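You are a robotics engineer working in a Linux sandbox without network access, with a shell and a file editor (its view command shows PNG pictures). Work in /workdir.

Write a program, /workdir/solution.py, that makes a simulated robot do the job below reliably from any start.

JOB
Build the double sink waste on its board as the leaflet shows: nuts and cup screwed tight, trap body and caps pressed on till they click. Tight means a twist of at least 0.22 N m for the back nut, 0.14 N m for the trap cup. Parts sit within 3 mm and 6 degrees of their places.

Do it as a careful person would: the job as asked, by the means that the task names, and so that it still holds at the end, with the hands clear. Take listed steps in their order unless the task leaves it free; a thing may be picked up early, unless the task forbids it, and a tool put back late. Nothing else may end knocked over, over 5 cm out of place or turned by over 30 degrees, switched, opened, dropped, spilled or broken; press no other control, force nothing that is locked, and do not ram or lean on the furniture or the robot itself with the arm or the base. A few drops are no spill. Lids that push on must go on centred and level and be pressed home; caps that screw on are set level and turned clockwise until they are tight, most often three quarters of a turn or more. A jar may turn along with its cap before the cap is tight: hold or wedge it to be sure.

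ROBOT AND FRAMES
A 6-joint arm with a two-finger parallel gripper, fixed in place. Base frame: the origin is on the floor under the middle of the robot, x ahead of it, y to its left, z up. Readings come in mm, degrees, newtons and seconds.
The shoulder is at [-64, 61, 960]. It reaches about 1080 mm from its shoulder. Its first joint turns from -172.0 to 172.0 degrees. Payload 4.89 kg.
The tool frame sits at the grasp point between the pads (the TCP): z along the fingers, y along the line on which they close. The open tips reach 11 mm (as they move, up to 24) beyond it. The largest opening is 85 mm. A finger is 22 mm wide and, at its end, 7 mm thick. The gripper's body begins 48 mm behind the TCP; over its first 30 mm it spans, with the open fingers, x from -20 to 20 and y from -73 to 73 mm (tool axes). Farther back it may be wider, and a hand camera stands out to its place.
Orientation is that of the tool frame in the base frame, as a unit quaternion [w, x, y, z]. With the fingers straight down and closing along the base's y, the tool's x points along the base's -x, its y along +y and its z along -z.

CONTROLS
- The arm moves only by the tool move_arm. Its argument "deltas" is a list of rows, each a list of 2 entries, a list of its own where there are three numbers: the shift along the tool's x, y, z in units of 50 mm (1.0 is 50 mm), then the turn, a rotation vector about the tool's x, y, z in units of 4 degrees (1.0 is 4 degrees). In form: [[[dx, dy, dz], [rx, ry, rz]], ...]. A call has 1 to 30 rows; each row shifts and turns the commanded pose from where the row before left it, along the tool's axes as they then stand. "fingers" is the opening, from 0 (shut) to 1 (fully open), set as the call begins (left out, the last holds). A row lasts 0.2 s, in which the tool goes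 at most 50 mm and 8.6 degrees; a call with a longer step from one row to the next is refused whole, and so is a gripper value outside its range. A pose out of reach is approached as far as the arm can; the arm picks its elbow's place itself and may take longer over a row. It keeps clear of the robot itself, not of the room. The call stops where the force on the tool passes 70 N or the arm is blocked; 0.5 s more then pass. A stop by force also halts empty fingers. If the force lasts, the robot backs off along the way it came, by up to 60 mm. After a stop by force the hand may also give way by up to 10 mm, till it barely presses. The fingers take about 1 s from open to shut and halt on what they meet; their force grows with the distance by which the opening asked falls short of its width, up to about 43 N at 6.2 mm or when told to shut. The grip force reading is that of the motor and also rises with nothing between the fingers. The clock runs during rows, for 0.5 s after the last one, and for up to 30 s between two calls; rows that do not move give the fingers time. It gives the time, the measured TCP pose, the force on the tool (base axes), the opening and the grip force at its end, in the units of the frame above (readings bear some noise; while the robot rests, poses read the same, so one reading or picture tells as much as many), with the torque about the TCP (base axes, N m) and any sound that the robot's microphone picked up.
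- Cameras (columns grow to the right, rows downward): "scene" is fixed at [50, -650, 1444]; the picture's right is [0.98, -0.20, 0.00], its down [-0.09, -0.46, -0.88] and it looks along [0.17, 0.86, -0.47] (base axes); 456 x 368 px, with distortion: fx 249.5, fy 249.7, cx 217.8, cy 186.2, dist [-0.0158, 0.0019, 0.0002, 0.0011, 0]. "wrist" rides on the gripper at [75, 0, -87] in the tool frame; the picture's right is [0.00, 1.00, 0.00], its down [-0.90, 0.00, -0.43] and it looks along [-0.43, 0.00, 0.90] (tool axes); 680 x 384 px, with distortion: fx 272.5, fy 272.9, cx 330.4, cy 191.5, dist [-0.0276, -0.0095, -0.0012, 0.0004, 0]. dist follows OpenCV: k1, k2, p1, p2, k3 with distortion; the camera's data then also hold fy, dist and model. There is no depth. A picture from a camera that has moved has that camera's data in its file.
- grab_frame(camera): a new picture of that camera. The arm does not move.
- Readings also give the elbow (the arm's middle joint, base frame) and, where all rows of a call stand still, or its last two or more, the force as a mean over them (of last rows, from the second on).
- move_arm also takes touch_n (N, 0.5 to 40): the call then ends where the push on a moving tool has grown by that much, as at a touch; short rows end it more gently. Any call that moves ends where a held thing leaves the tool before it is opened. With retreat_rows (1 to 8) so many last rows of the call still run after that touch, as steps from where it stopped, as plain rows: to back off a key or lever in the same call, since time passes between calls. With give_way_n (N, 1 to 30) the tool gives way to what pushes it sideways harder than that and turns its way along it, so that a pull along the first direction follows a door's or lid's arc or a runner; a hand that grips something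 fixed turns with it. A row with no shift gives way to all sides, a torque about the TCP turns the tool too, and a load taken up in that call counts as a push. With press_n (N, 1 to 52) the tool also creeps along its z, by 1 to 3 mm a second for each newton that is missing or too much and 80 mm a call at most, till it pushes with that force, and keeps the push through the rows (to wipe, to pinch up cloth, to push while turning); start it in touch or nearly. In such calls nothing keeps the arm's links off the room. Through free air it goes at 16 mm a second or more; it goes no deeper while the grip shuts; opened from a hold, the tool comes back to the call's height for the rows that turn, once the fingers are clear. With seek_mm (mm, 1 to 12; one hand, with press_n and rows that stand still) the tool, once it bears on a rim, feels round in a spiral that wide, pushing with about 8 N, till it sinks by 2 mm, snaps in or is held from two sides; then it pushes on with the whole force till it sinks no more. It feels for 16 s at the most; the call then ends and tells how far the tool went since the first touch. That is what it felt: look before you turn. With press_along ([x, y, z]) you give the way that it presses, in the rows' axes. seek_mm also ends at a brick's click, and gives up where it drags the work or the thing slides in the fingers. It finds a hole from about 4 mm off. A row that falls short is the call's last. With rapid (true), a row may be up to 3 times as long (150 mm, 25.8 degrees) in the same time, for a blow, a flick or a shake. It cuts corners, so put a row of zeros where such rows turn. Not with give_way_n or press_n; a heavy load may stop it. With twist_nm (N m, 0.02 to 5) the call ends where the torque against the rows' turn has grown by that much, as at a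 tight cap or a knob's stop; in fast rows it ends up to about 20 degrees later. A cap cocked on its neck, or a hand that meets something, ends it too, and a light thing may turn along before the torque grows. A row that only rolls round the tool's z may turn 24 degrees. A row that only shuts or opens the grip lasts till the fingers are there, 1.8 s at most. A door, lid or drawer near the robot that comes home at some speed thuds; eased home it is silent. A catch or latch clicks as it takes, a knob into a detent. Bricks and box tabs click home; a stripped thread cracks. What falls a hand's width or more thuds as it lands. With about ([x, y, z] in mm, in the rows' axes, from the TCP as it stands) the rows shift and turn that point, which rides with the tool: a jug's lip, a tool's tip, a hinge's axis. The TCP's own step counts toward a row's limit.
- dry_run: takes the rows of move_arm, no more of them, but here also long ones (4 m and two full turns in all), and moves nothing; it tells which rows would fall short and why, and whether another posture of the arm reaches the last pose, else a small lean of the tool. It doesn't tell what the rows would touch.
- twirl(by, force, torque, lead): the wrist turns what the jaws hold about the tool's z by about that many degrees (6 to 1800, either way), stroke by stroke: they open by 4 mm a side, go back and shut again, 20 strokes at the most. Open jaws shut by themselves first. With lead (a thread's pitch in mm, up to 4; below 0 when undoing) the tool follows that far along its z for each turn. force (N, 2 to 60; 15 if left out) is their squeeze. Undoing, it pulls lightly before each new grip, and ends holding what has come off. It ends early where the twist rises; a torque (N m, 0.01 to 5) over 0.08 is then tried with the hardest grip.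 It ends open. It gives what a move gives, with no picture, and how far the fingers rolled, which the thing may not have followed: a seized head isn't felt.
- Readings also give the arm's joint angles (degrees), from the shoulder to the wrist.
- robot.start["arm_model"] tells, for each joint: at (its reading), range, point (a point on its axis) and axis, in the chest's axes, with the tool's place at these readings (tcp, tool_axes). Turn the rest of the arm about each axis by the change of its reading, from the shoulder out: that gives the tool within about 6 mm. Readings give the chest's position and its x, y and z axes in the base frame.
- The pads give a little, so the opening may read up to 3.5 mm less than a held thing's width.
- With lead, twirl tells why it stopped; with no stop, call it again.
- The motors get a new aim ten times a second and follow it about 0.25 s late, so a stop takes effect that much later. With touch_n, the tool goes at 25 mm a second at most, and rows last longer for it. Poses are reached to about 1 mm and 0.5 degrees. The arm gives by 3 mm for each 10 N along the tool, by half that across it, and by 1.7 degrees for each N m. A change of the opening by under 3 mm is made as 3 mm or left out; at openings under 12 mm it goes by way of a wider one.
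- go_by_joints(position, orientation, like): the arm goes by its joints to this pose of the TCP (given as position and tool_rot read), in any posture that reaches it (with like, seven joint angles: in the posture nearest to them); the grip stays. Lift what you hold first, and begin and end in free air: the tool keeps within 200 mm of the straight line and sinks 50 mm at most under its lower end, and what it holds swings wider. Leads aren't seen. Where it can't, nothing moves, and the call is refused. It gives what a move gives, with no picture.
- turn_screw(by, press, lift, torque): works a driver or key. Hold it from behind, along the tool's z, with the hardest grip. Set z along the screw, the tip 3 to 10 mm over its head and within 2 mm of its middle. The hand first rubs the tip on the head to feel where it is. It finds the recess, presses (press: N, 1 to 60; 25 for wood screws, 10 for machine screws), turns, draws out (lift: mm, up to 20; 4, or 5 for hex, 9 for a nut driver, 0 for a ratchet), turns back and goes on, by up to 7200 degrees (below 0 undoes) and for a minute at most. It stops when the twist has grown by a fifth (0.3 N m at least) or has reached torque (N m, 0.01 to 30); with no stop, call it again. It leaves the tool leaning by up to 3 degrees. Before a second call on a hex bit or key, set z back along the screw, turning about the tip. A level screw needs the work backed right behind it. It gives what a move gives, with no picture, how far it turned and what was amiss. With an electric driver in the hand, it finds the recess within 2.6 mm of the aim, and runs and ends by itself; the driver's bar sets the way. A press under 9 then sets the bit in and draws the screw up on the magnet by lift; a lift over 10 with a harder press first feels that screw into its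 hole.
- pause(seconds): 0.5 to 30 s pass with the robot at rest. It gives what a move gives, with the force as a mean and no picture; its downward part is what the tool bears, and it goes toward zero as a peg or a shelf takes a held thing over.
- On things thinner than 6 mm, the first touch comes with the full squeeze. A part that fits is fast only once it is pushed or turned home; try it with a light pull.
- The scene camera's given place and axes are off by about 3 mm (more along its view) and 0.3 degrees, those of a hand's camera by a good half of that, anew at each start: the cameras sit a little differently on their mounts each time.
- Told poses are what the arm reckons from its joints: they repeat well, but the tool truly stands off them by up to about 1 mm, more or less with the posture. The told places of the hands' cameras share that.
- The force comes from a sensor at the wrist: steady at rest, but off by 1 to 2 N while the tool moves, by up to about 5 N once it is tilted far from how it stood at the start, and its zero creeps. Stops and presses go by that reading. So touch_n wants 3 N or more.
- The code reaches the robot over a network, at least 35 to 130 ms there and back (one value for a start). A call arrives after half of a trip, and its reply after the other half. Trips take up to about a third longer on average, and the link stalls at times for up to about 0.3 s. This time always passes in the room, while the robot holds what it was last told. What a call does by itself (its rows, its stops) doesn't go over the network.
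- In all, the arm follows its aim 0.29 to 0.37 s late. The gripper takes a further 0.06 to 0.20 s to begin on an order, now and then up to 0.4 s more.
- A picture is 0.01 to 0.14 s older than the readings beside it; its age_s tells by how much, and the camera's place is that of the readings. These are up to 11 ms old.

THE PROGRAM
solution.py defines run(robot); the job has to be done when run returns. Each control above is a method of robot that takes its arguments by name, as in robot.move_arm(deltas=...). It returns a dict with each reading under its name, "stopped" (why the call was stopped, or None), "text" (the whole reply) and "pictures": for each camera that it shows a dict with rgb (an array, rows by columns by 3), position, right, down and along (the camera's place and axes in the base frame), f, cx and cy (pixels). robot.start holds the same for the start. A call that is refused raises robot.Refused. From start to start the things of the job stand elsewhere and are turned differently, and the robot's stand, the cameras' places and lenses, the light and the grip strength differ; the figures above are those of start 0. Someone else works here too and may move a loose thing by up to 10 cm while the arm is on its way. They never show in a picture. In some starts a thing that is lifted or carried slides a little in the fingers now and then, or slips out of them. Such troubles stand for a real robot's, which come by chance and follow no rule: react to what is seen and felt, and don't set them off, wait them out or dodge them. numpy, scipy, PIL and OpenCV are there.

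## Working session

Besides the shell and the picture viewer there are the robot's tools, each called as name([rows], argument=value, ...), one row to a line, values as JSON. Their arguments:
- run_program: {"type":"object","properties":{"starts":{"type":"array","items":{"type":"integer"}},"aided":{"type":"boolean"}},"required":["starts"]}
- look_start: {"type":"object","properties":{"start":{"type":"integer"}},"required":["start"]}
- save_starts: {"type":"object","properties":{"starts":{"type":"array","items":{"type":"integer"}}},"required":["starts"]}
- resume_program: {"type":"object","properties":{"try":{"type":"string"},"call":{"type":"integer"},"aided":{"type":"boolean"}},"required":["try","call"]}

Start 0 reads:
time_s: 0.0
position: [171.2, 527.2, 1071.6]
tool_rot: [0.0, 0.001, 1.0, 0.0]
force: [0.0, 0.0, 0.0]
moment: [0.0, 0.0, 0.0]
finger_gap: 85.3
finger_force: 0.0
joint angles: [63.7, 4.9, 0.0, 95.4, 100.3, 90.0, 63.8]
elbow: [70.0, 36.1, 1383.0]
chest position: [0.1, 0.2, 960.1]
chest axes: [[1.0, 0.0, 0.0], [0.0, 1.0, 0.0], [0.0, 0.0, 1.0]]
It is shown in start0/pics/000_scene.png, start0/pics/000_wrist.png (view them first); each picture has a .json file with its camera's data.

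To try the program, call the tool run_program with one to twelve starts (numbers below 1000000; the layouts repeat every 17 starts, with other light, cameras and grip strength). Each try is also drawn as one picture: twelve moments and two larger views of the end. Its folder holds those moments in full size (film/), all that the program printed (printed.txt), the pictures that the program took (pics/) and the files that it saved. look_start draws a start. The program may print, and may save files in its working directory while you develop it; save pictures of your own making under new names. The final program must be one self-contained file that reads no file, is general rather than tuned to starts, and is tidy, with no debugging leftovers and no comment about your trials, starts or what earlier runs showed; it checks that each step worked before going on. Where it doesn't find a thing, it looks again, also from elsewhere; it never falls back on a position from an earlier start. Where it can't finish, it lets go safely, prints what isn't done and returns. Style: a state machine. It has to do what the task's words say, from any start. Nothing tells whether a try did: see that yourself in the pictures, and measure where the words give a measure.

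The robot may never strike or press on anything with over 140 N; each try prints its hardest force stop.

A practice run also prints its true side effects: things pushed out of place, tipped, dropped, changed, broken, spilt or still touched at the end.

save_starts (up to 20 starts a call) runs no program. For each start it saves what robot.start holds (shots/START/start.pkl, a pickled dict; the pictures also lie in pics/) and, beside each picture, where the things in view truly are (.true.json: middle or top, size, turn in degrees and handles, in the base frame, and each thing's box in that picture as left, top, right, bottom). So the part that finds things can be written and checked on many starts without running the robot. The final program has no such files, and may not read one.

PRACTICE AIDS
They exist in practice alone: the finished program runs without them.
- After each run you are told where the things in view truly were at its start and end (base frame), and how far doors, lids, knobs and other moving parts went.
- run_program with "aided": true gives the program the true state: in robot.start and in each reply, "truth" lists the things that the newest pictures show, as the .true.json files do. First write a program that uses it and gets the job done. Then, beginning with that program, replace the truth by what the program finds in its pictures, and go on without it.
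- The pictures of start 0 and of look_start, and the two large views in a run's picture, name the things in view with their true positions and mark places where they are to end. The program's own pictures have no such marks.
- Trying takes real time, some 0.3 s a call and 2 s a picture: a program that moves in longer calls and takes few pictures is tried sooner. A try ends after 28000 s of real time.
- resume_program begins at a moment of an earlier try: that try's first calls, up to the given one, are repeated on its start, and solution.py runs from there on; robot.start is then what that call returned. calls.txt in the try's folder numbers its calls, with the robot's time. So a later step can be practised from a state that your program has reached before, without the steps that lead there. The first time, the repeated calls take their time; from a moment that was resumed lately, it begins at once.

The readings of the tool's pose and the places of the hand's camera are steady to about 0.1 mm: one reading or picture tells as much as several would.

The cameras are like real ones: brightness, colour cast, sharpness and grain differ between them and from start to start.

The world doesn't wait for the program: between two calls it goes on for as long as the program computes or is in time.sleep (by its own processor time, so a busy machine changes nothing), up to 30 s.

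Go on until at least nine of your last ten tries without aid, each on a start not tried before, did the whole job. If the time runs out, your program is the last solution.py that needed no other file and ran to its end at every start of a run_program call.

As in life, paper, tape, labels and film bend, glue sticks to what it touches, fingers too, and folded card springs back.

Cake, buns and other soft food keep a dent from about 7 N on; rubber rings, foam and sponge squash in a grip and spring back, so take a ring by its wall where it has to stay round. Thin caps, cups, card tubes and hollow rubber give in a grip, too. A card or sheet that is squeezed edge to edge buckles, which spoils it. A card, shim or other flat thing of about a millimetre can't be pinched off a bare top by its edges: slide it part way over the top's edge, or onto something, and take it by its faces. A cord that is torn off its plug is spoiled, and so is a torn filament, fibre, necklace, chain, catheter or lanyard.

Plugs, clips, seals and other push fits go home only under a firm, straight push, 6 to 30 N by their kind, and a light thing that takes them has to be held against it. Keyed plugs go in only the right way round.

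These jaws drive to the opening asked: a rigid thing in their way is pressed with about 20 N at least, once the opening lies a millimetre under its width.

```bash
cd /workdir && ls -laR . | head -60 && cat start0/pics/*.json
```

```text
.:
total 16
drwxr-xr-x  4 agent agent 4096 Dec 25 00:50 .
drwxr-xr-x 22 root  root  4096 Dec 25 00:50 ..
drwxr-xr-x  2 agent agent 4096 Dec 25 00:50 pics
drwxr-xr-x  3 agent agent 4096 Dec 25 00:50 start0

./pics:
total 8
drwxr-xr-x 2 agent agent 4096 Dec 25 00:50 .
drwxr-xr-x 4 agent agent 4096 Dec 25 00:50 ..

./start0:
total 12
drwxr-xr-x 3 agent agent 4096 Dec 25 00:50 .
drwxr-xr-x 4 agent agent 4096 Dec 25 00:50 ..
drwxr-xr-x 2 agent agent 4096 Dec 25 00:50 pics

./start0/pics:
total 588
drwxr-xr-x 2 agent agent   4096 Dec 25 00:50 .
drwxr-xr-x 3 agent agent   4096 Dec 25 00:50 ..
-rw-r--r-- 1 agent agent    272 Jan  1  1970 000_scene.json
-rw-r--r-- 1 agent agent 251976 Jan  1  1970 000_scene.png
-rw-r--r-- 1 agent agent    273 Jan  1  1970 000_wrist.json
-rw-r--r-- 1 agent agent 328031 Jan  1  1970 000_wrist.png
{"position": [50.0, -650.0, 1444.0], "right": [0.9801, -0.1985, 0.0], "down": [-0.0937, -0.4626, -0.8816], "along": [0.175, 0.8641, -0.472], "f": 249.5, "cx": 217.8, "cy": 186.2, "fy": 249.7, "dist": [-0.0158, 0.0019, 0.0002, 0.0011, 0], "model": "radial", "age_s": 0.041}{"position": [96.4, 527.2, 1159.3], "right": [0.0015, 1.0, 0.0002], "down": [0.9023, -0.0014, 0.4311], "along": [0.4311, -0.0004, -0.9023], "f": 272.5, "cx": 330.4, "cy": 191.5, "fy": 272.9, "dist": [-0.0276, -0.0095, -0.0012, 0.0004, 0], "model": "radial", "age_s": 0.034}
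```

View /workdir/start0/pics/000_scene.png

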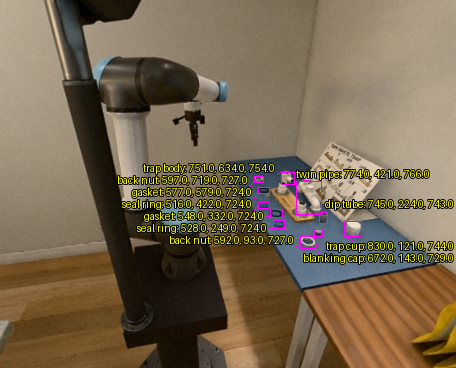

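View /workdir/start0/pics/000_wrist.png

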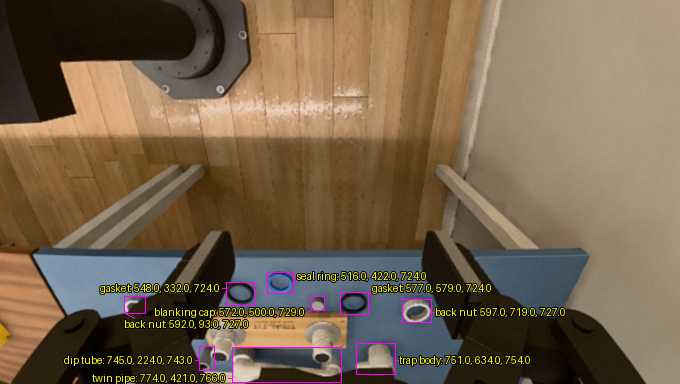

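save_starts(starts=[0,1,2,3,4,5,6,7,8,9,10,11,12,13,14,15,16])

```text
shots/0: start.pkl, pics/000_scene.true.json, pics/000_wrist.true.json
shots/1: start.pkl, pics/000_scene.true.json, pics/000_wrist.true.json
shots/2: start.pkl, pics/000_scene.true.json, pics/000_wrist.true.json
shots/3: start.pkl, pics/000_scene.true.json, pics/000_wrist.true.json
shots/4: start.pkl, pics/000_scene.true.json, pics/000_wrist.true.json
shots/5: start.pkl, pics/000_scene.true.json, pics/000_wrist.true.json
shots/6: start.pkl, pics/000_scene.true.json, pics/000_wrist.true.json
shots/7: start.pkl, pics/000_scene.true.json, pics/000_wrist.true.json
shots/8: start.pkl, pics/000_scene.true.json, pics/000_wrist.true.json
shots/9: start.pkl, pics/000_scene.true.json, pics/000_wrist.true.json
shots/10: start.pkl, pics/000_scene.true.json, pics/000_wrist.true.json
shots/11: start.pkl, pics/000_scene.true.json, pics/000_wrist.true.json
shots/12: start.pkl, pics/000_scene.true.json, pics/000_wrist.true.json
shots/13: start.pkl, pics/000_scene.true.json, pics/000_wrist.true.json
shots/14: start.pkl, pics/000_scene.true.json, pics/000_wrist.true.json
shots/15: start.pkl, pics/000_scene.true.json, pics/000_wrist.true.json
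shots/16: start.pkl, pics/000_scene.true.json, pics/000_wrist.true.json
```

look_start(start=1)

```text
time_s: 0.0
position: [378.8, 256.7, 1093.1]
tool_rot: [0.0, 0.0, 1.0, 0.0]
force: [0.0, 0.0, 0.0]
moment: [0.0, 0.0, 0.0]
finger_gap: 85.1
finger_force: 0.0
joint angles: [19.7, -14.1, 0.0, 109.5, 95.5, 90.0, 19.7]
elbow: [-39.9, -28.1, 1372.1]
chest position: [0.2, 0.0, 960.0]
chest axes: [[1.0, 0.0, 0.0], [0.0, 1.0, 0.0], [0.0, 0.0, 1.0]]
pictures: runs/002_start1/pics/000_scene.png, runs/002_start1/pics/000_wrist.png
```

```bash
cd /workdir && ls -R shots/0 runs; cat shots/0/pics/000_scene.true.json; echo; cat shots/0/pics/000_wrist.true.json; echo; python3 -c "
import pickle
d=pickle.load(open('shots/0/start.pkl','rb'))
for k,v in d.items():
    if k!='pictures': print(k, v)
for c,p in d['pictures'].items():
    print(c,{k:(v if k!='rgb' else v.shape) for k,v in p.items()})
"; nproc; free -g; python3 -V; pip list 2>/dev/null
```

```text
runs:
002_start1

runs/002_start1:
pics

runs/002_start1/pics:
000_scene.json
000_scene.png
000_wrist.json
000_wrist.png

shots/0:
pics
start.pkl

shots/0/pics:
000_scene.json
000_scene.png
000_scene.true.json
000_wrist.json
000_wrist.png
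000_wrist.true.json
{"time_s": 0.0, "things": [{"name": "twin pipe", "centre": [774.0, 421.0, 766.0], "size": [270.0, 50.0, 92.0], "yaw": 81.0, "tilt": 0, "foot_top_z": [720.0, 812.0], "box": [296, 181, 321, 214]}, {"name": "gasket", "centre": [577.0, 579.0, 724.0], "size": [58.0, 58.0, 8.0], "yaw": -27.0, "tilt": 0, "foot_top_z": [720.0, 728.0], "box": [258, 187, 269, 193]}, {"name": "seal ring", "centre": [516.0, 422.0, 724.0], "size": [51.0, 51.0, 8.0], "yaw": 39.0, "tilt": 0, "foot_top_z": [720.0, 728.0], "box": [258, 202, 269, 208]}, {"name": "gasket", "centre": [548.0, 332.0, 724.0], "size": [58.0, 58.0, 8.0], "yaw": -91.0, "tilt": 0, "foot_top_z": [720.0, 728.0], "box": [270, 209, 282, 217]}, {"name": "seal ring", "centre": [528.0, 249.0, 724.0], "size": [51.0, 51.0, 8.0], "yaw": -83.0, "tilt": 0, "foot_top_z": [720.0, 728.0], "box": [273, 220, 284, 228]}, {"name": "dip tube", "centre": [745.0, 224.0, 743.0], "size": [28.0, 28.0, 46.0], "yaw": -25.0, "tilt": 0, "foot_top_z": [720.0, 766.0], "box": [319, 212, 327, 223]}, {"name": "back nut", "centre": [597.0, 719.0, 727.0], "size": [57.0, 57.0, 15.0], "yaw": 105.0, "tilt": 0, "foot_top_z": [720.0, 735.0], "box": [254, 176, 263, 182]}, {"name": "blanking cap", "centre": [572.0, 500.0, 729.0], "size": [27.0, 27.0, 18.0], "yaw": 117.0, "tilt": 0, "foot_top_z": [720.0, 738.0]}, {"name": "back nut", "centre": [592.0, 93.0, 727.0], "size": [57.0, 57.0, 15.0], "yaw": 155.0, "tilt": 0, "foot_top_z": [720.0, 735.0], "box": [300, 236, 315, 248]}, {"name": "blanking cap", "centre": [672.0, 143.0, 729.0], "size": [27.0, 27.0, 18.0], "yaw": -117.0, "tilt": 0, "foot_top_z": [720.0, 738.0], "box": [314, 229, 322, 236]}, {"name": "trap body", "centre": [751.0, 634.0, 754.0], "size": [58.0, 87.0, 68.0], "yaw": -166.0, "tilt": 0, "foot_top_z":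 [720.0, 788.0], "box": [281, 172, 294, 184]}, {"name": "trap cup", "centre": [830.0, 121.0, 744.0], "size": [58.0, 58.0, 49.0], "yaw": -150.0, "tilt": 0, "foot_top_z": [720.0, 769.0], "box": [344, 221, 361, 236]}]}
{"time_s": 0.0, "things": [{"name": "twin pipe", "centre": [774.0, 421.0, 766.0], "size": [270.0, 50.0, 92.0], "yaw": 81.0, "tilt": 0, "foot_top_z": [720.0, 812.0], "box": [232, 347, 341, 382]}, {"name": "gasket", "centre": [577.0, 579.0, 724.0], "size": [58.0, 58.0, 8.0], "yaw": -27.0, "tilt": 0, "foot_top_z": [720.0, 728.0], "box": [340, 292, 368, 314]}, {"name": "seal ring", "centre": [516.0, 422.0, 724.0], "size": [51.0, 51.0, 8.0], "yaw": 39.0, "tilt": 0, "foot_top_z": [720.0, 728.0], "box": [267, 272, 293, 293]}, {"name": "gasket", "centre": [548.0, 332.0, 724.0], "size": [58.0, 58.0, 8.0], "yaw": -91.0, "tilt": 0, "foot_top_z": [720.0, 728.0], "box": [226, 282, 254, 305]}, {"name": "seal ring", "centre": [528.0, 249.0, 724.0], "size": [51.0, 51.0, 8.0], "yaw": -83.0, "tilt": 0, "foot_top_z": [720.0, 728.0]}, {"name": "dip tube", "centre": [745.0, 224.0, 743.0], "size": [28.0, 28.0, 46.0], "yaw": -25.0, "tilt": 0, "foot_top_z": [720.0, 766.0], "box": [199, 346, 214, 370]}, {"name": "back nut", "centre": [597.0, 719.0, 727.0], "size": [57.0, 57.0, 15.0], "yaw": 105.0, "tilt": 0, "foot_top_z": [720.0, 735.0], "box": [402, 299, 431, 322]}, {"name": "blanking cap", "centre": [572.0, 500.0, 729.0], "size": [27.0, 27.0, 18.0], "yaw": 117.0, "tilt": 0, "foot_top_z": [720.0, 738.0], "box": [311, 296, 324, 310]}, {"name": "back nut", "centre": [592.0, 93.0, 727.0], "size": [57.0, 57.0, 15.0], "yaw": 155.0, "tilt": 0, "foot_top_z": [720.0, 735.0], "box": [124, 296, 145, 313]}, {"name": "blanking cap", "centre": [672.0, 143.0, 729.0], "size": [27.0, 27.0, 18.0], "yaw":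 -117.0, "tilt": 0, "foot_top_z": [720.0, 738.0]}, {"name": "trap body", "centre": [751.0, 634.0, 754.0], "size": [58.0, 87.0, 68.0], "yaw": -166.0, "tilt": 0, "foot_top_z": [720.0, 788.0], "box": [356, 343, 395, 374]}, {"name": "trap cup", "centre": [830.0, 121.0, 744.0], "size": [58.0, 58.0, 49.0], "yaw": -150.0, "tilt": 0, "foot_top_z": [720.0, 769.0]}]}
stopped None
text time_s: 0.0
position: [171.2, 527.2, 1071.6]
tool_rot: [0.0, 0.001, 1.0, 0.0]
force: [0.0, 0.0, 0.0]
moment: [0.0, 0.0, 0.0]
finger_gap: 85.3
finger_force: 0.0
joint angles: [63.7, 4.9, 0.0, 95.4, 100.3, 90.0, 63.8]
elbow: [70.0, 36.1, 1383.0]
chest position: [0.1, 0.2, 960.1]
chest axes: [[1.0, 0.0, 0.0], [0.0, 1.0, 0.0], [0.0, 0.0, 1.0]]
time_s 0.0
position [171.2, 527.2, 1071.6]
tool_rot [0.0, 0.001, 1.0, 0.0]
force [0.0, 0.0, 0.0]
moment [0.0, 0.0, 0.0]
finger_gap 85.3
finger_force 0.0
joint angles [63.7, 4.9, 0.0, 95.4, 100.3, 90.0, 63.8]
elbow [70.0, 36.1, 1383.0]
chest position [0.1, 0.2, 960.1]
chest axes [[1.0, 0.0, 0.0], [0.0, 1.0, 0.0], [0.0, 0.0, 1.0]]
arm_model {'at': [63.72, 4.92, 0.0, 95.35, 100.26, 90.05, 63.85], 'range': [[-170.0, 170.0], [-95.0, 112.0], [0.0, 0.0], [2.0, 164.0], [-66.0, 273.0], [-170.0, 170.0], [-175.0, 175.0]], 'point': [[60.0, 0.0, 0.0], [-63.7, 61.1, 0.0], [-63.7, 61.1, 0.0], [69.9, 35.8, 423.4], [240.6, 381.6, 353.5], [126.8, 437.9, 353.5], [171.1, 527.5, 253.5]], 'axis': [[0.0, 0.0, 1.0], [-0.8966, 0.4427, 0.0], [0.0, 0.0, 0.0], [-0.8966, 0.4427, 0.0], [0.8966, -0.4427, 0.0], [-0.4427, -0.8966, 0.0003], [0.0006, -0.0006, -1.0]], 'slides': [False, False, False, False, False, False, False], 'tcp': [171.2, 527.4, 111.5], 'tool_axes': [[-1.0, 0.0022, -0.0006], [0.0022, 1.0, -0.0006], [0.0006, -0.0006, -1.0]]}
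scene {'position': array([  50., -650., 1444.]), 'right': array([ 0.9801, -0.1985,  0.    ]), 'down': array([-0.0937, -0.4626, -0.8816]), 'along': array([ 0.175 ,  0.8641, -0.472 ]), 'f': 249.5, 'cx': 217.8, 'cy': 186.2, 'fy': 249.7, 'dist': array([-0.0158,  0.0019,  0.0002,  0.0011,  0.    ]), 'model': 'radial', 'age_s': 0.041, 'rgb': (368, 456, 3)}
wrist {'position': array([  96.4,  527.2, 1159.3]), 'right': array([1.5e-03, 1.0e+00, 2.0e-04]), 'down': array([ 0.9023, -0.0014,  0.4311]), 'along': array([ 4.311e-01, -4.000e-04, -9.023e-01]), 'f': 272.5, 'cx': 330.4, 'cy': 191.5, 'fy': 272.9, 'dist': array([-0.0276, -0.0095, -0.0012,  0.0004,  0.    ]), 'model': 'radial', 'age_s': 0.034, 'rgb': (384, 680, 3)}
2
               total        used        free      shared  buff/cache   available
Mem:               3           0           3           0           0           3
Swap:              0           0           0
Python 3.13.15
```

View /workdir/runs/002_start1/pics/000_scene.png

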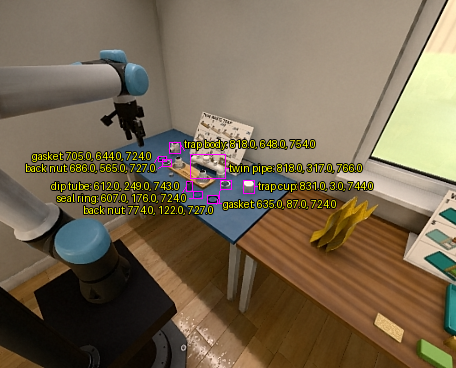

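View /workdir/runs/002_start1/pics/000_wrist.png

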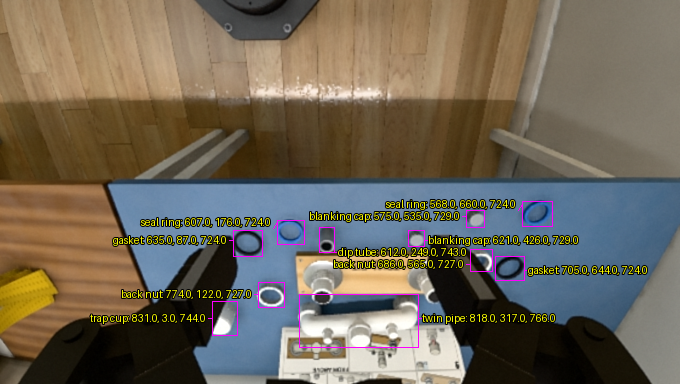

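```bash
cd /workdir && mkdir -p dev && cat > dev/survey.py <<'E'
import pickle, json, numpy as np, cv2
ims=[];ims2=[]
for s in range(17):
    d=pickle.load(open(f'shots/{s}/start.pkl','rb'))
    print(s,d['position'],d['tool_rot'],d['joint angles'], d['chest position'], d['pictures']['scene']['position'], d['pictures']['wrist']['f'], d['pictures']['wrist']['rgb'].shape)
    T={}
    for c in ('scene','wrist'):
        for t in json.load(open(f'shots/{s}/pics/000_{c}.true.json'))['things']:
            T[(t['name'],tuple(t['centre']))]=t
    for k in sorted(T): print('    ',k,T[k]['size'],T[k]['yaw'],T[k]['tilt'],T[k]['foot_top_z'], {a:b for a,b in T[k].items() if a not in('name','centre','size','yaw','tilt','foot_top_z','box')})
    ims.append(d['pictures']['wrist']['rgb']);ims2.append(d['pictures']['scene']['rgb'])
def mont(ims,n):
    h=max(i.shape[0] for i in ims);w=max(i.shape[1] for i in ims)
    R=(len(ims)+n-1)//n
    M=np.zeros((R*h,n*w,3),np.uint8)
    for k,i in enumerate(ims): M[k//n*h:k//n*h+i.shape[0],k%n*w:k%n*w+i.shape[1]]=i
    return M[...,::-1]
cv2.imwrite('dev/w.png',mont(ims,3));cv2.imwrite('dev/s.png',mont(ims2,5))
E
python3 dev/survey.py; python3 -c "
import cv2,scipy,numpy,PIL;print(cv2.__version__,scipy.__version__,numpy.__version__,PIL.__version__)"; python3 -c "import torch" ; python3 -c "import matplotlib"; python3 -c "import sklearn"; which gcc g++ cc
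```

```text
0 [171.2, 527.2, 1071.6] [0.0, 0.001, 1.0, 0.0] [63.7, 4.9, 0.0, 95.4, 100.3, 90.0, 63.8] [0.1, 0.2, 960.1] [  50. -650. 1444.] 272.5 (384, 680, 3)
     ('back nut', (592.0, 93.0, 727.0)) [57.0, 57.0, 15.0] 155.0 0 [720.0, 735.0] {}
     ('back nut', (597.0, 719.0, 727.0)) [57.0, 57.0, 15.0] 105.0 0 [720.0, 735.0] {}
     ('blanking cap', (572.0, 500.0, 729.0)) [27.0, 27.0, 18.0] 117.0 0 [720.0, 738.0] {}
     ('blanking cap', (672.0, 143.0, 729.0)) [27.0, 27.0, 18.0] -117.0 0 [720.0, 738.0] {}
     ('dip tube', (745.0, 224.0, 743.0)) [28.0, 28.0, 46.0] -25.0 0 [720.0, 766.0] {}
     ('gasket', (548.0, 332.0, 724.0)) [58.0, 58.0, 8.0] -91.0 0 [720.0, 728.0] {}
     ('gasket', (577.0, 579.0, 724.0)) [58.0, 58.0, 8.0] -27.0 0 [720.0, 728.0] {}
     ('seal ring', (516.0, 422.0, 724.0)) [51.0, 51.0, 8.0] 39.0 0 [720.0, 728.0] {}
     ('seal ring', (528.0, 249.0, 724.0)) [51.0, 51.0, 8.0] -83.0 0 [720.0, 728.0] {}
     ('trap body', (751.0, 634.0, 754.0)) [58.0, 87.0, 68.0] -166.0 0 [720.0, 788.0] {}
     ('trap cup', (830.0, 121.0, 744.0)) [58.0, 58.0, 49.0] -150.0 0 [720.0, 769.0] {}
     ('twin pipe', (774.0, 421.0, 766.0)) [270.0, 50.0, 92.0] 81.0 0 [720.0, 812.0] {}
1 [378.8, 256.7, 1093.1] [0.0, 0.0, 1.0, 0.0] [19.7, -14.1, 0.0, 109.5, 95.5, 90.0, 19.7] [0.2, 0.0, 960.0] [  50. -500. 1444.] 272.5 (384, 680, 3)
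     ('back nut', (686.0, 565.0, 727.0)) [57.0, 57.0, 15.0] -86.0 0 [720.0, 735.0] {}
     ('back nut', (774.0, 122.0, 727.0)) [57.0, 57.0, 15.0] -112.0 0 [720.0, 735.0] {}
     ('blanking cap', (575.0, 535.0, 729.0)) [27.0, 27.0, 18.0] -18.0 0 [720.0, 738.0] {}
     ('blanking cap', (621.0, 426.0, 729.0)) [27.0, 27.0, 18.0] 112.0 0 [720.0, 738.0] {}
     ('dip tube', (612.0, 249.0, 743.0)) [28.0, 28.0, 46.0] -147.0 0 [720.0, 766.0] {}
     ('gasket', (635.0, 87.0, 724.0)) [58.0, 58.0, 8.0] -167.0 0 [720.0, 728.0] {}
     ('gasket', (705.0, 644.0, 724.0)) [58.0, 58.0, 8.0] -173.0 0 [720.0, 728.0] {}
     ('seal ring', (568.0, 660.0, 724.0)) [51.0, 51.0, 8.0] 21.0 0 [720.0, 728.0] {}
     ('seal ring', (607.0, 176.0, 724.0)) [51.0, 51.0, 8.0] -151.0 0 [720.0, 728.0] {}
     ('trap body', (818.0, 648.0, 754.0)) [58.0, 87.0, 68.0] 105.0 0 [720.0, 788.0] {}
     ('trap cup', (831.0, 3.0, 744.0)) [58.0, 58.0, 49.0] 51.0 0 [720.0, 769.0] {}
     ('twin pipe', (818.0, 317.0, 766.0)) [270.0, 50.0, 92.0] -84.0 0 [720.0, 812.0] {}
2 [592.6, 176.9, 1072.4] [0.001, 0.0, 1.0, 0.0] [4.6, 7.9, 0.0, 91.9, 99.9, 90.0, 4.6] [0.1, -0.0, 960.0] [ 220. -650. 1284.] 272.5 (384, 680, 3)
     ('back nut', (512.0, 464.0, 727.0)) [57.0, 57.0, 15.0] 163.0 0 [720.0, 735.0] {}
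     ('back nut', (531.0, 211.0, 727.0)) [57.0, 57.0, 15.0] -86.0 0 [720.0, 735.0] {}
     ('blanking cap', (533.0, 385.0, 729.0)) [27.0, 27.0, 18.0] -99.0 0 [720.0, 738.0] {}
     ('blanking cap', (560.0, 312.0, 729.0)) [27.0, 27.0, 18.0] 20.0 0 [720.0, 738.0] {}
     ('dip tube', (786.0, -50.0, 743.0)) [28.0, 28.0, 46.0] 33.0 0 [720.0, 766.0] {}
     ('gasket', (553.0, -62.0, 724.0)) [58.0, 58.0, 8.0] -94.0 0 [720.0, 728.0] {}
     ('gasket', (553.0, 630.0, 724.0)) [58.0, 58.0, 8.0] -88.0 0 [720.0, 728.0] {}
     ('leaflet', (924.0, 213.0, 853.0)) [420.0, 193.0, 265.0] -89.0 0 [720.0, 985.0] {}
     ('seal ring', (569.0, 547.0, 724.0)) [51.0, 51.0, 8.0] -173.0 0 [720.0, 728.0] {}
     ('seal ring', (572.0, 93.0, 724.0)) [51.0, 51.0, 8.0] -67.0 0 [720.0, 728.0] {}
     ('trap body', (754.0, 635.0, 754.0)) [58.0, 87.0, 68.0] -121.0 0 [720.0, 788.0] {}
     ('trap cup', (669.0, -79.0, 744.0)) [58.0, 58.0, 49.0] -149.0 0 [720.0, 769.0] {}
     ('twin pipe', (769.0, 387.0, 766.0)) [270.0, 50.0, 92.0] -85.0 0 [720.0, 812.0] {}
3 [625.7, -91.5, 1085.1] [0.0, 0.0, 1.0, 0.0] [-22.7, 9.3, 0.0, 88.4, 97.7, 90.0, -22.8] [-0.0, 0.0, 960.1] [ 400. -500. 1284.] 272.5 (384, 680, 3)
     ('back nut', (612.0, 459.0, 727.0)) [57.0, 57.0, 15.0] -168.0 0 [720.0, 735.0] {}
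     ('back nut', (790.0, -123.0, 727.0)) [57.0, 57.0, 15.0] -131.0 0 [720.0, 735.0] {}
     ('blanking cap', (549.0, 292.0, 729.0)) [27.0, 27.0, 18.0] 142.0 0 [720.0, 738.0] {}
     ('blanking cap', (605.0, 217.0, 729.0)) [27.0, 27.0, 18.0] -21.0 0 [720.0, 738.0] {}
     ('dip tube', (558.0, -56.0, 743.0)) [28.0, 28.0, 46.0] 33.0 0 [720.0, 766.0] {}
     ('gasket', (588.0, 139.0, 724.0)) [58.0, 58.0, 8.0] -56.0 0 [720.0, 728.0] {}
     ('gasket', (805.0, -23.0, 724.0)) [58.0, 58.0, 8.0] -10.0 0 [720.0, 728.0] {}
     ('seal ring', (566.0, 43.0, 724.0)) [51.0, 51.0, 8.0] -22.0 0 [720.0, 728.0] {}
     ('seal ring', (722.0, 561.0, 724.0)) [51.0, 51.0, 8.0] 53.0 0 [720.0, 728.0] {}
     ('trap body', (854.0, 478.0, 754.0)) [58.0, 87.0, 68.0] 54.0 0 [720.0, 788.0] {}
     ('trap cup', (666.0, -40.0, 744.0)) [58.0, 58.0, 49.0] 108.0 0 [720.0, 769.0] {}
     ('twin pipe', (824.0, 246.0, 766.0)) [270.0, 50.0, 92.0] -85.0 0 [720.0, 812.0] {}
4 [553.9, -84.6, 1071.9] [0.0, 0.0, 1.0, 0.0] [-25.2, -0.3, 0.0, 100.8, 100.4, 90.0, -25.2] [0.1, -0.0, 960.3] [  50. -650. 1444.] 272.5 (384, 680, 3)
     ('back nut', (680.0, 606.0, 727.0)) [57.0, 57.0, 15.0] -90.0 0 [720.0, 735.0] {}
     ('back nut', (814.0, -27.0, 727.0)) [57.0, 57.0, 15.0] -15.0 0 [720.0, 735.0] {}
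     ('blanking cap', (610.0, 148.0, 729.0)) [27.0, 27.0, 18.0] -60.0 0 [720.0, 738.0] {}
     ('blanking cap', (703.0, 450.0, 729.0)) [27.0, 27.0, 18.0] -169.0 0 [720.0, 738.0] {}
     ('dip tube', (800.0, 86.0, 743.0)) [28.0, 28.0, 46.0] -114.0 0 [720.0, 766.0] {}
     ('gasket', (599.0, 540.0, 724.0)) [58.0, 58.0, 8.0] -9.0 0 [720.0, 728.0] {}
     ('gasket', (601.0, 386.0, 724.0)) [58.0, 58.0, 8.0] 9.0 0 [720.0, 728.0] {}
     ('seal ring', (578.0, 245.0, 724.0)) [51.0, 51.0, 8.0] -29.0 0 [720.0, 728.0] {}
     ('seal ring', (708.0, -73.0, 724.0)) [51.0, 51.0, 8.0] -69.0 0 [720.0, 728.0] {}
     ('trap body', (786.0, 511.0, 754.0)) [58.0, 87.0, 68.0] 51.0 0 [720.0, 788.0] {}
     ('trap cup', (918.0, -11.0, 744.0)) [58.0, 58.0, 49.0] 18.0 0 [720.0, 769.0] {}
     ('twin pipe', (821.0, 256.0, 766.0)) [270.0, 50.0, 92.0] -90.0 0 [720.0, 812.0] {}
5 [470.8, -250.4, 1000.3] [0.0, 0.0, 1.0, 0.001] [-47.5, -0.4, 0.0, 111.7, 111.3, 90.0, -47.5] [-0.0, 0.1, 960.1] [ 220.  500. 1284.] 272.5 (384, 680, 3)
     ('back nut', (602.0, 537.0, 727.0)) [57.0, 57.0, 15.0] 73.0 0 [720.0, 735.0] {}
     ('back nut', (826.0, -60.0, 727.0)) [57.0, 57.0, 15.0] -135.0 0 [720.0, 735.0] {}
     ('blanking cap', (446.0, 313.0, 729.0)) [27.0, 27.0, 18.0] -31.0 0 [720.0, 738.0] {}
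     ('blanking cap', (691.0, 25.0, 729.0)) [27.0, 27.0, 18.0] -9.0 0 [720.0, 738.0] {}
     ('dip tube', (490.0, 233.0, 743.0)) [28.0, 28.0, 46.0] 124.0 0 [720.0, 766.0] {}
     ('gasket', (478.0, 422.0, 724.0)) [58.0, 58.0, 8.0] 94.0 0 [720.0, 728.0] {}
     ('gasket', (645.0, -105.0, 724.0)) [58.0, 58.0, 8.0] -113.0 0 [720.0, 728.0] {}
     ('seal ring', (471.0, 88.0, 724.0)) [51.0, 51.0, 8.0] 163.0 0 [720.0, 728.0] {}
     ('seal ring', (512.0, 531.0, 724.0)) [51.0, 51.0, 8.0] -135.0 0 [720.0, 728.0] {}
     ('trap body', (771.0, 553.0, 754.0)) [58.0, 87.0, 68.0] -97.0 0 [720.0, 788.0] {}
     ('trap cup', (616.0, 7.0, 744.0)) [58.0, 58.0, 49.0] -133.0 0 [720.0, 769.0] {}
     ('twin pipe', (724.0, 231.0, 766.0)) [270.0, 50.0, 92.0] -95.0 0 [720.0, 812.0] {}
6 [608.2, -95.1, 1088.9] [0.0, 0.0, 1.0, 0.0] [-23.8, 7.0, 0.0, 90.5, 97.5, 90.0, -23.8] [0.0, 0.2, 960.0] [ 220. -650. 1444.] 272.5 (384, 680, 3)
     ('back nut', (557.0, 86.0, 727.0)) [57.0, 57.0, 15.0] 178.0 0 [720.0, 735.0] {}
     ('back nut', (782.0, 633.0, 727.0)) [57.0, 57.0, 15.0] 31.0 0 [720.0, 735.0] {}
     ('blanking cap', (505.0, 170.0, 729.0)) [27.0, 27.0, 18.0] -30.0 0 [720.0, 738.0] {}
     ('blanking cap', (719.0, 185.0, 729.0)) [27.0, 27.0, 18.0] -27.0 0 [720.0, 738.0] {}
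     ('dip tube', (830.0, 32.0, 743.0)) [28.0, 28.0, 46.0] -124.0 0 [720.0, 766.0] {}
     ('gasket', (722.0, 536.0, 724.0)) [58.0, 58.0, 8.0] -109.0 0 [720.0, 728.0] {}
     ('gasket', (782.0, -51.0, 724.0)) [58.0, 58.0, 8.0] -37.0 0 [720.0, 728.0] {}
     ('seal ring', (448.0, 457.0, 724.0)) [51.0, 51.0, 8.0] 126.0 0 [720.0, 728.0] {}
     ('seal ring', (507.0, 286.0, 724.0)) [51.0, 51.0, 8.0] -176.0 0 [720.0, 728.0] {}
     ('trap body', (595.0, 679.0, 754.0)) [58.0, 87.0, 68.0] 41.0 0 [720.0, 788.0] {}
     ('trap cup', (681.0, 65.0, 744.0)) [58.0, 58.0, 49.0] -126.0 0 [720.0, 769.0] {}
     ('twin pipe', (605.0, 365.0, 766.0)) [270.0, 50.0, 92.0] 4.0 0 [720.0, 812.0] {}
7 [216.8, 559.7, 995.4] [0.0, 0.0, 1.0, 0.0] [61.0, 13.3, 0.0, 97.0, 110.3, 90.0, 61.0] [0.0, -0.0, 959.9] [  50. -500. 1444.] 272.5 (384, 680, 3)
     ('back nut', (637.0, -20.0, 727.0)) [57.0, 57.0, 15.0] 132.0 0 [720.0, 735.0] {}
     ('back nut', (700.0, 586.0, 727.0)) [57.0, 57.0, 15.0] 155.0 0 [720.0, 735.0] {}
     ('blanking cap', (630.0, 323.0, 729.0)) [27.0, 27.0, 18.0] -21.0 0 [720.0, 738.0] {}
     ('blanking cap', (634.0, 401.0, 729.0)) [27.0, 27.0, 18.0] 18.0 0 [720.0, 738.0] {}
     ('dip tube', (877.0, -1.0, 743.0)) [28.0, 28.0, 46.0] 108.0 0 [720.0, 766.0] {}
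     ('gasket', (601.0, 541.0, 724.0)) [58.0, 58.0, 8.0] 38.0 0 [720.0, 728.0] {}
     ('gasket', (692.0, 100.0, 724.0)) [58.0, 58.0, 8.0] 2.0 0 [720.0, 728.0] {}
     ('seal ring', (581.0, 189.0, 724.0)) [51.0, 51.0, 8.0] -62.0 0 [720.0, 728.0] {}
     ('seal ring', (650.0, 725.0, 724.0)) [51.0, 51.0, 8.0] -164.0 0 [720.0, 728.0] {}
     ('trap body', (822.0, 671.0, 754.0)) [58.0, 87.0, 68.0] 94.0 0 [720.0, 788.0] {}
     ('trap cup', (762.0, 9.0, 744.0)) [58.0, 58.0, 49.0] -97.0 0 [720.0, 769.0] {}
     ('twin pipe', (865.0, 415.0, 766.0)) [270.0, 50.0, 92.0] -89.0 0 [720.0, 812.0] {}
8 [629.7, -13.5, 988.1] [0.0, 0.0, 1.0, 0.0] [-15.0, 12.2, 0.0, 99.6, 111.8, 90.0, -15.0] [-0.0, -0.2, 959.9] [ 220.  500. 1444.] 272.5 (384, 680, 3)
     ('back nut', (749.0, 522.0, 727.0)) [57.0, 57.0, 15.0] 105.0 0 [720.0, 735.0] {}
     ('back nut', (829.0, 37.0, 727.0)) [57.0, 57.0, 15.0] -18.0 0 [720.0, 735.0] {}
     ('blanking cap', (527.0, 156.0, 729.0)) [27.0, 27.0, 18.0] 71.0 0 [720.0, 738.0] {}
     ('blanking cap', (581.0, 100.0, 729.0)) [27.0, 27.0, 18.0] -35.0 0 [720.0, 738.0] {}
     ('dip tube', (750.0, 64.0, 743.0)) [28.0, 28.0, 46.0] -121.0 0 [720.0, 766.0] {}
     ('gasket', (578.0, 360.0, 724.0)) [58.0, 58.0, 8.0] -150.0 0 [720.0, 728.0] {}
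     ('gasket', (776.0, -63.0, 724.0)) [58.0, 58.0, 8.0] 60.0 0 [720.0, 728.0] {}
     ('seal ring', (593.0, 201.0, 724.0)) [51.0, 51.0, 8.0] 158.0 0 [720.0, 728.0] {}
     ('seal ring', (623.0, 512.0, 724.0)) [51.0, 51.0, 8.0] 21.0 0 [720.0, 728.0] {}
     ('trap body', (724.0, 653.0, 754.0)) [58.0, 87.0, 68.0] 127.0 0 [720.0, 788.0] {}
     ('trap cup', (572.0, -10.0, 744.0)) [58.0, 58.0, 49.0] -113.0 0 [720.0, 769.0] {}
     ('twin pipe', (828.0, 265.0, 766.0)) [270.0, 50.0, 92.0] -83.0 0 [720.0, 812.0] {}
9 [399.6, -258.9, 1029.0] [0.0, 0.0, 1.0, 0.0] [-55.6, -9.6, 0.0, 115.7, 106.0, 90.0, -55.6] [-0.1, -0.1, 959.8] [ 220. -500. 1444.] 272.5 (384, 680, 3)
     ('back nut', (140.0, -718.0, 727.0)) [57.0, 57.0, 15.0] -28.0 0 [720.0, 735.0] {}
     ('back nut', (771.0, -402.0, 727.0)) [57.0, 57.0, 15.0] 36.0 0 [720.0, 735.0] {}
     ('blanking cap', (388.0, -474.0, 729.0)) [27.0, 27.0, 18.0] -30.0 0 [720.0, 738.0] {}
     ('blanking cap', (568.0, -245.0, 729.0)) [27.0, 27.0, 18.0] 48.0 0 [720.0, 738.0] {}
     ('dip tube', (237.0, -593.0, 743.0)) [28.0, 28.0, 46.0] -168.0 0 [720.0, 766.0] {}
     ('gasket', (294.0, -503.0, 724.0)) [58.0, 58.0, 8.0] 144.0 0 [720.0, 728.0] {}
     ('gasket', (719.0, -189.0, 724.0)) [58.0, 58.0, 8.0] -47.0 0 [720.0, 728.0] {}
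     ('seal ring', (238.0, -766.0, 724.0)) [51.0, 51.0, 8.0] 20.0 0 [720.0, 728.0] {}
     ('seal ring', (443.0, -388.0, 724.0)) [51.0, 51.0, 8.0] -149.0 0 [720.0, 728.0] {}
     ('trap body', (621.0, -346.0, 754.0)) [58.0, 87.0, 68.0] -158.0 0 [720.0, 788.0] {}
     ('trap cup', (402.0, -740.0, 744.0)) [58.0, 58.0, 49.0] 135.0 0 [720.0, 769.0] {}
     ('twin pipe', (587.0, -568.0, 766.0)) [270.0, 50.0, 92.0] -138.0 0 [720.0, 812.0] {}
10 [403.8, 371.7, 1025.1] [0.0, -0.002, 1.0, -0.002] [32.0, 2.0, 0.0, 105.4, 107.3, 90.1, 31.8] [-0.0, -0.1, 960.1] [  50. -650. 1444.] 272.5 (384, 680, 3)
     ('back nut', (552.0, 57.0, 727.0)) [57.0, 57.0, 15.0] -95.0 0 [720.0, 735.0] {}
     ('back nut', (721.0, 648.0, 727.0)) [57.0, 57.0, 15.0] -179.0 0 [720.0, 735.0] {}
     ('blanking cap', (574.0, 423.0, 729.0)) [27.0, 27.0, 18.0] -4.0 0 [720.0, 738.0] {}
     ('blanking cap', (610.0, 335.0, 729.0)) [27.0, 27.0, 18.0] -14.0 0 [720.0, 738.0] {}
     ('dip tube', (629.0, 102.0, 743.0)) [28.0, 28.0, 46.0] 95.0 0 [720.0, 766.0] {}
     ('gasket', (583.0, 545.0, 724.0)) [58.0, 58.0, 8.0] -131.0 0 [720.0, 728.0] {}
     ('gasket', (717.0, 782.0, 724.0)) [58.0, 58.0, 8.0] 92.0 0 [720.0, 728.0] {}
     ('seal ring', (560.0, 650.0, 724.0)) [51.0, 51.0, 8.0] -116.0 0 [720.0, 728.0] {}
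     ('seal ring', (717.0, 118.0, 724.0)) [51.0, 51.0, 8.0] -171.0 0 [720.0, 728.0] {}
     ('trap body', (869.0, 677.0, 754.0)) [58.0, 87.0, 68.0] 115.0 0 [720.0, 788.0] {}
     ('trap cup', (840.0, 174.0, 744.0)) [58.0, 58.0, 49.0] -173.0 0 [720.0, 769.0] {}
     ('twin pipe', (835.0, 399.0, 766.0)) [270.0, 50.0, 92.0] 95.0 0 [720.0, 812.0] {}
11 [374.8, 253.7, 1025.9] [0.0, 0.0, 1.0, 0.0] [19.5, -13.1, 0.0, 118.8, 105.7, 90.0, 19.5] [0.1, 0.0, 960.1] [ 220. -650. 1444.] 272.5 (384, 680, 3)
     ('back nut', (632.0, 284.0, 727.0)) [57.0, 57.0, 15.0] -39.0 0 [720.0, 735.0] {}
     ('back nut', (790.0, 456.0, 727.0)) [57.0, 57.0, 15.0] 66.0 0 [720.0, 735.0] {}
     ('blanking cap', (674.0, 125.0, 729.0)) [27.0, 27.0, 18.0] 176.0 0 [720.0, 738.0] {}
     ('blanking cap', (791.0, -63.0, 729.0)) [27.0, 27.0, 18.0] 175.0 0 [720.0, 738.0] {}
     ('dip tube', (719.0, -161.0, 743.0)) [28.0, 28.0, 46.0] 31.0 0 [720.0, 766.0] {}
     ('gasket', (674.0, 620.0, 724.0)) [58.0, 58.0, 8.0] 97.0 0 [720.0, 728.0] {}
     ('gasket', (701.0, -33.0, 724.0)) [58.0, 58.0, 8.0] 8.0 0 [720.0, 728.0] {}
     ('seal ring', (580.0, 433.0, 724.0)) [51.0, 51.0, 8.0] -46.0 0 [720.0, 728.0] {}
     ('seal ring', (622.0, -39.0, 724.0)) [51.0, 51.0, 8.0] -12.0 0 [720.0, 728.0] {}
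     ('trap body', (930.0, 589.0, 754.0)) [58.0, 87.0, 68.0] 45.0 0 [720.0, 788.0] {}
     ('trap cup', (890.0, 52.0, 744.0)) [58.0, 58.0, 49.0] -172.0 0 [720.0, 769.0] {}
     ('twin pipe', (879.0, 242.0, 766.0)) [270.0, 50.0, 92.0] -85.0 0 [720.0, 812.0] {}
12 [462.6, 298.3, 990.1] [-0.001, 0.0, 1.0, 0.001] [21.0, 3.0, 0.0, 109.9, 112.7, 89.9, 21.0] [-0.0, 0.1, 960.1] [ 220. -500. 1284.] 272.5 (384, 680, 3)
     ('back nut', (793.0, 706.0, 727.0)) [57.0, 57.0, 15.0] -37.0 0 [720.0, 735.0] {}
     ('back nut', (841.0, -24.0, 727.0)) [57.0, 57.0, 15.0] 174.0 0 [720.0, 735.0] {}
     ('blanking cap', (629.0, 519.0, 729.0)) [27.0, 27.0, 18.0] -37.0 0 [720.0, 738.0] {}
     ('blanking cap', (673.0, 445.0, 729.0)) [27.0, 27.0, 18.0] 178.0 0 [720.0, 738.0] {}
     ('dip tube', (837.0, 163.0, 743.0)) [28.0, 28.0, 46.0] -76.0 0 [720.0, 766.0] {}
     ('gasket', (624.0, 359.0, 724.0)) [58.0, 58.0, 8.0] 157.0 0 [720.0, 728.0] {}
     ('gasket', (763.0, 160.0, 724.0)) [58.0, 58.0, 8.0] 59.0 0 [720.0, 728.0] {}
     ('seal ring', (645.0, 224.0, 724.0)) [51.0, 51.0, 8.0] 32.0 0 [720.0, 728.0] {}
     ('seal ring', (878.0, 586.0, 724.0)) [51.0, 51.0, 8.0] -107.0 0 [720.0, 728.0] {}
     ('trap body', (678.0, 750.0, 754.0)) [58.0, 87.0, 68.0] -30.0 0 [720.0, 788.0] {}
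     ('trap cup', (645.0, 88.0, 744.0)) [58.0, 58.0, 49.0] 173.0 0 [720.0, 769.0] {}
     ('twin pipe', (880.0, 390.0, 766.0)) [270.0, 50.0, 92.0] -85.0 0 [720.0, 812.0] {}
13 [455.9, 211.3, 1069.4] [0.0, 0.0, 1.0, 0.0] [10.7, -7.8, 0.0, 108.0, 100.2, 90.0, 10.7] [0.0, 0.1, 959.9] [ 400.  500. 1284.] 272.5 (384, 680, 3)
     ('back nut', (743.0, 631.0, 727.0)) [57.0, 57.0, 15.0] 32.0 0 [720.0, 735.0] {}
     ('back nut', (748.0, -111.0, 727.0)) [57.0, 57.0, 15.0] -171.0 0 [720.0, 735.0] {}
     ('blanking cap', (492.0, 353.0, 729.0)) [27.0, 27.0, 18.0] -80.0 0 [720.0, 738.0] {}
     ('blanking cap', (715.0, 0.0, 729.0)) [27.0, 27.0, 18.0] -66.0 0 [720.0, 738.0] {}
     ('dip tube', (650.0, -23.0, 743.0)) [28.0, 28.0, 46.0] 110.0 0 [720.0, 766.0] {}
     ('gasket', (547.0, 418.0, 724.0)) [58.0, 58.0, 8.0] 97.0 0 [720.0, 728.0] {}
     ('gasket', (572.0, 647.0, 724.0)) [58.0, 58.0, 8.0] -38.0 0 [720.0, 728.0] {}
     ('seal ring', (527.0, 282.0, 724.0)) [51.0, 51.0, 8.0] -153.0 0 [720.0, 728.0] {}
     ('seal ring', (622.0, 513.0, 724.0)) [51.0, 51.0, 8.0] -176.0 0 [720.0, 728.0] {}
     ('trap body', (532.0, 522.0, 754.0)) [58.0, 87.0, 68.0] 157.0 0 [720.0, 788.0] {}
     ('trap cup', (772.0, 202.0, 744.0)) [58.0, 58.0, 49.0] -162.0 0 [720.0, 769.0] {}
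     ('twin pipe', (734.0, 405.0, 766.0)) [270.0, 50.0, 92.0] -84.0 0 [720.0, 812.0] {}
14 [484.8, -179.3, 1059.4] [0.0, 0.0, 1.0, 0.0] [-39.7, -5.7, 0.0, 107.7, 102.0, 90.0, -39.7] [-0.1, -0.1, 960.0] [  50.  650. 1444.] 272.5 (384, 680, 3)
     ('back nut', (799.0, -174.0, 727.0)) [57.0, 57.0, 15.0] 120.0 0 [720.0, 735.0] {}
     ('back nut', (804.0, 423.0, 727.0)) [57.0, 57.0, 15.0] 175.0 0 [720.0, 735.0] {}
     ('blanking cap', (640.0, -146.0, 729.0)) [27.0, 27.0, 18.0] 64.0 0 [720.0, 738.0] {}
     ('blanking cap', (722.0, 426.0, 729.0)) [27.0, 27.0, 18.0] 108.0 0 [720.0, 738.0] {}
     ('dip tube', (772.0, -100.0, 743.0)) [28.0, 28.0, 46.0] 49.0 0 [720.0, 766.0] {}
     ('gasket', (588.0, 219.0, 724.0)) [58.0, 58.0, 8.0] -21.0 0 [720.0, 728.0] {}
     ('gasket', (597.0, 373.0, 724.0)) [58.0, 58.0, 8.0] 19.0 0 [720.0, 728.0] {}
     ('seal ring', (571.0, 556.0, 724.0)) [51.0, 51.0, 8.0] -116.0 0 [720.0, 728.0] {}
     ('seal ring', (576.0, 64.0, 724.0)) [51.0, 51.0, 8.0] 11.0 0 [720.0, 728.0] {}
     ('trap body', (789.0, 553.0, 754.0)) [58.0, 87.0, 68.0] -11.0 0 [720.0, 788.0] {}
     ('trap cup', (779.0, -15.0, 744.0)) [58.0, 58.0, 49.0] 20.0 0 [720.0, 769.0] {}
     ('twin pipe', (823.0, 225.0, 766.0)) [270.0, 50.0, 92.0] -91.0 0 [720.0, 812.0] {}
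15 [560.7, -1.4, 1034.9] [0.002, 0.001, 1.0, -0.001] [-15.7, 0.7, 0.0, 105.4, 106.3, 90.0, -15.5] [-0.0, 0.1, 960.0] [ 220.  650. 1444.] 272.5 (384, 680, 3)
     ('back nut', (531.0, 409.0, 727.0)) [57.0, 57.0, 15.0] 18.0 0 [720.0, 735.0] {}
     ('back nut', (816.0, -2.0, 727.0)) [57.0, 57.0, 15.0] -17.0 0 [720.0, 735.0] {}
     ('blanking cap', (482.0, 495.0, 729.0)) [27.0, 27.0, 18.0] 82.0 0 [720.0, 738.0] {}
     ('blanking cap', (555.0, 549.0, 729.0)) [27.0, 27.0, 18.0] 129.0 0 [720.0, 738.0] {}
     ('dip tube', (708.0, -34.0, 743.0)) [28.0, 28.0, 46.0] 6.0 0 [720.0, 766.0] {}
     ('gasket', (521.0, 201.0, 724.0)) [58.0, 58.0, 8.0] -128.0 0 [720.0, 728.0] {}
     ('gasket', (682.0, 593.0, 724.0)) [58.0, 58.0, 8.0] 120.0 0 [720.0, 728.0] {}
     ('seal ring', (569.0, -28.0, 724.0)) [51.0, 51.0, 8.0] 53.0 0 [720.0, 728.0] {}
     ('seal ring', (601.0, 663.0, 724.0)) [51.0, 51.0, 8.0] 1.0 0 [720.0, 728.0] {}
     ('trap body', (823.0, 558.0, 754.0)) [58.0, 87.0, 68.0] 9.0 0 [720.0, 788.0] {}
     ('trap cup', (543.0, 108.0, 744.0)) [58.0, 58.0, 49.0] -14.0 0 [720.0, 769.0] {}
     ('twin pipe', (757.0, 284.0, 766.0)) [270.0, 50.0, 92.0] -90.0 0 [720.0, 812.0] {}
16 [268.7, 537.8, 995.8] [-0.001, 0.0, 1.0, 0.0] [55.3, 12.7, 0.0, 97.7, 110.3, 90.0, 55.3] [-0.0, -0.0, 960.0] [ 400. -500. 1444.] 272.5 (384, 680, 3)
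     ('back nut', (603.0, 107.0, 727.0)) [57.0, 57.0, 15.0] 163.0 0 [720.0, 735.0] {}
     ('back nut', (827.0, 637.0, 727.0)) [57.0, 57.0, 15.0] -108.0 0 [720.0, 735.0] {}
     ('blanking cap', (602.0, 194.0, 729.0)) [27.0, 27.0, 18.0] 111.0 0 [720.0, 738.0] {}
     ('blanking cap', (641.0, 452.0, 729.0)) [27.0, 27.0, 18.0] -12.0 0 [720.0, 738.0] {}
     ('dip tube', (572.0, 26.0, 743.0)) [28.0, 28.0, 46.0] 143.0 0 [720.0, 766.0] {}
     ('gasket', (564.0, 406.0, 724.0)) [58.0, 58.0, 8.0] -167.0 0 [720.0, 728.0] {}
     ('gasket', (795.0, 58.0, 724.0)) [58.0, 58.0, 8.0] 121.0 0 [720.0, 728.0] {}
     ('seal ring', (743.0, 564.0, 724.0)) [51.0, 51.0, 8.0] -178.0 0 [720.0, 728.0] {}
     ('seal ring', (892.0, 37.0, 724.0)) [51.0, 51.0, 8.0] 174.0 0 [720.0, 728.0] {}
     ('trap body', (638.0, 522.0, 754.0)) [58.0, 87.0, 68.0] -98.0 0 [720.0, 788.0] {}
     ('trap cup', (697.0, 73.0, 744.0)) [58.0, 58.0, 49.0] 121.0 0 [720.0, 769.0] {}
     ('twin pipe', (818.0, 306.0, 766.0)) [270.0, 50.0, 92.0] -86.0 0 [720.0, 812.0] {}
4.12.0 1.16.1 2.3.5 12.3.0Traceback (most recent call last):
  File "<string>", line 1, in <module>
    import torch
ModuleNotFoundError: No module named 'torch'
Traceback (most recent call last):
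  File "<string>", line 1, in <module>
    import matplotlib
ModuleNotFoundError: No module named 'matplotlib'
Traceback (most recent call last):
  File "<string>", line 1, in <module>
    import sklearn
ModuleNotFoundError: No module named 'sklearn'
which: no gcc in (/usr/local/sbin:/usr/local/bin:/usr/sbin:/usr/bin:/sbin:/bin)
which: no g++ in (/usr/local/sbin:/usr/local/bin:/usr/sbin:/usr/bin:/sbin:/bin)
which: no cc in (/usr/local/sbin:/usr/local/bin:/usr/sbin:/usr/bin:/sbin:/bin)
```

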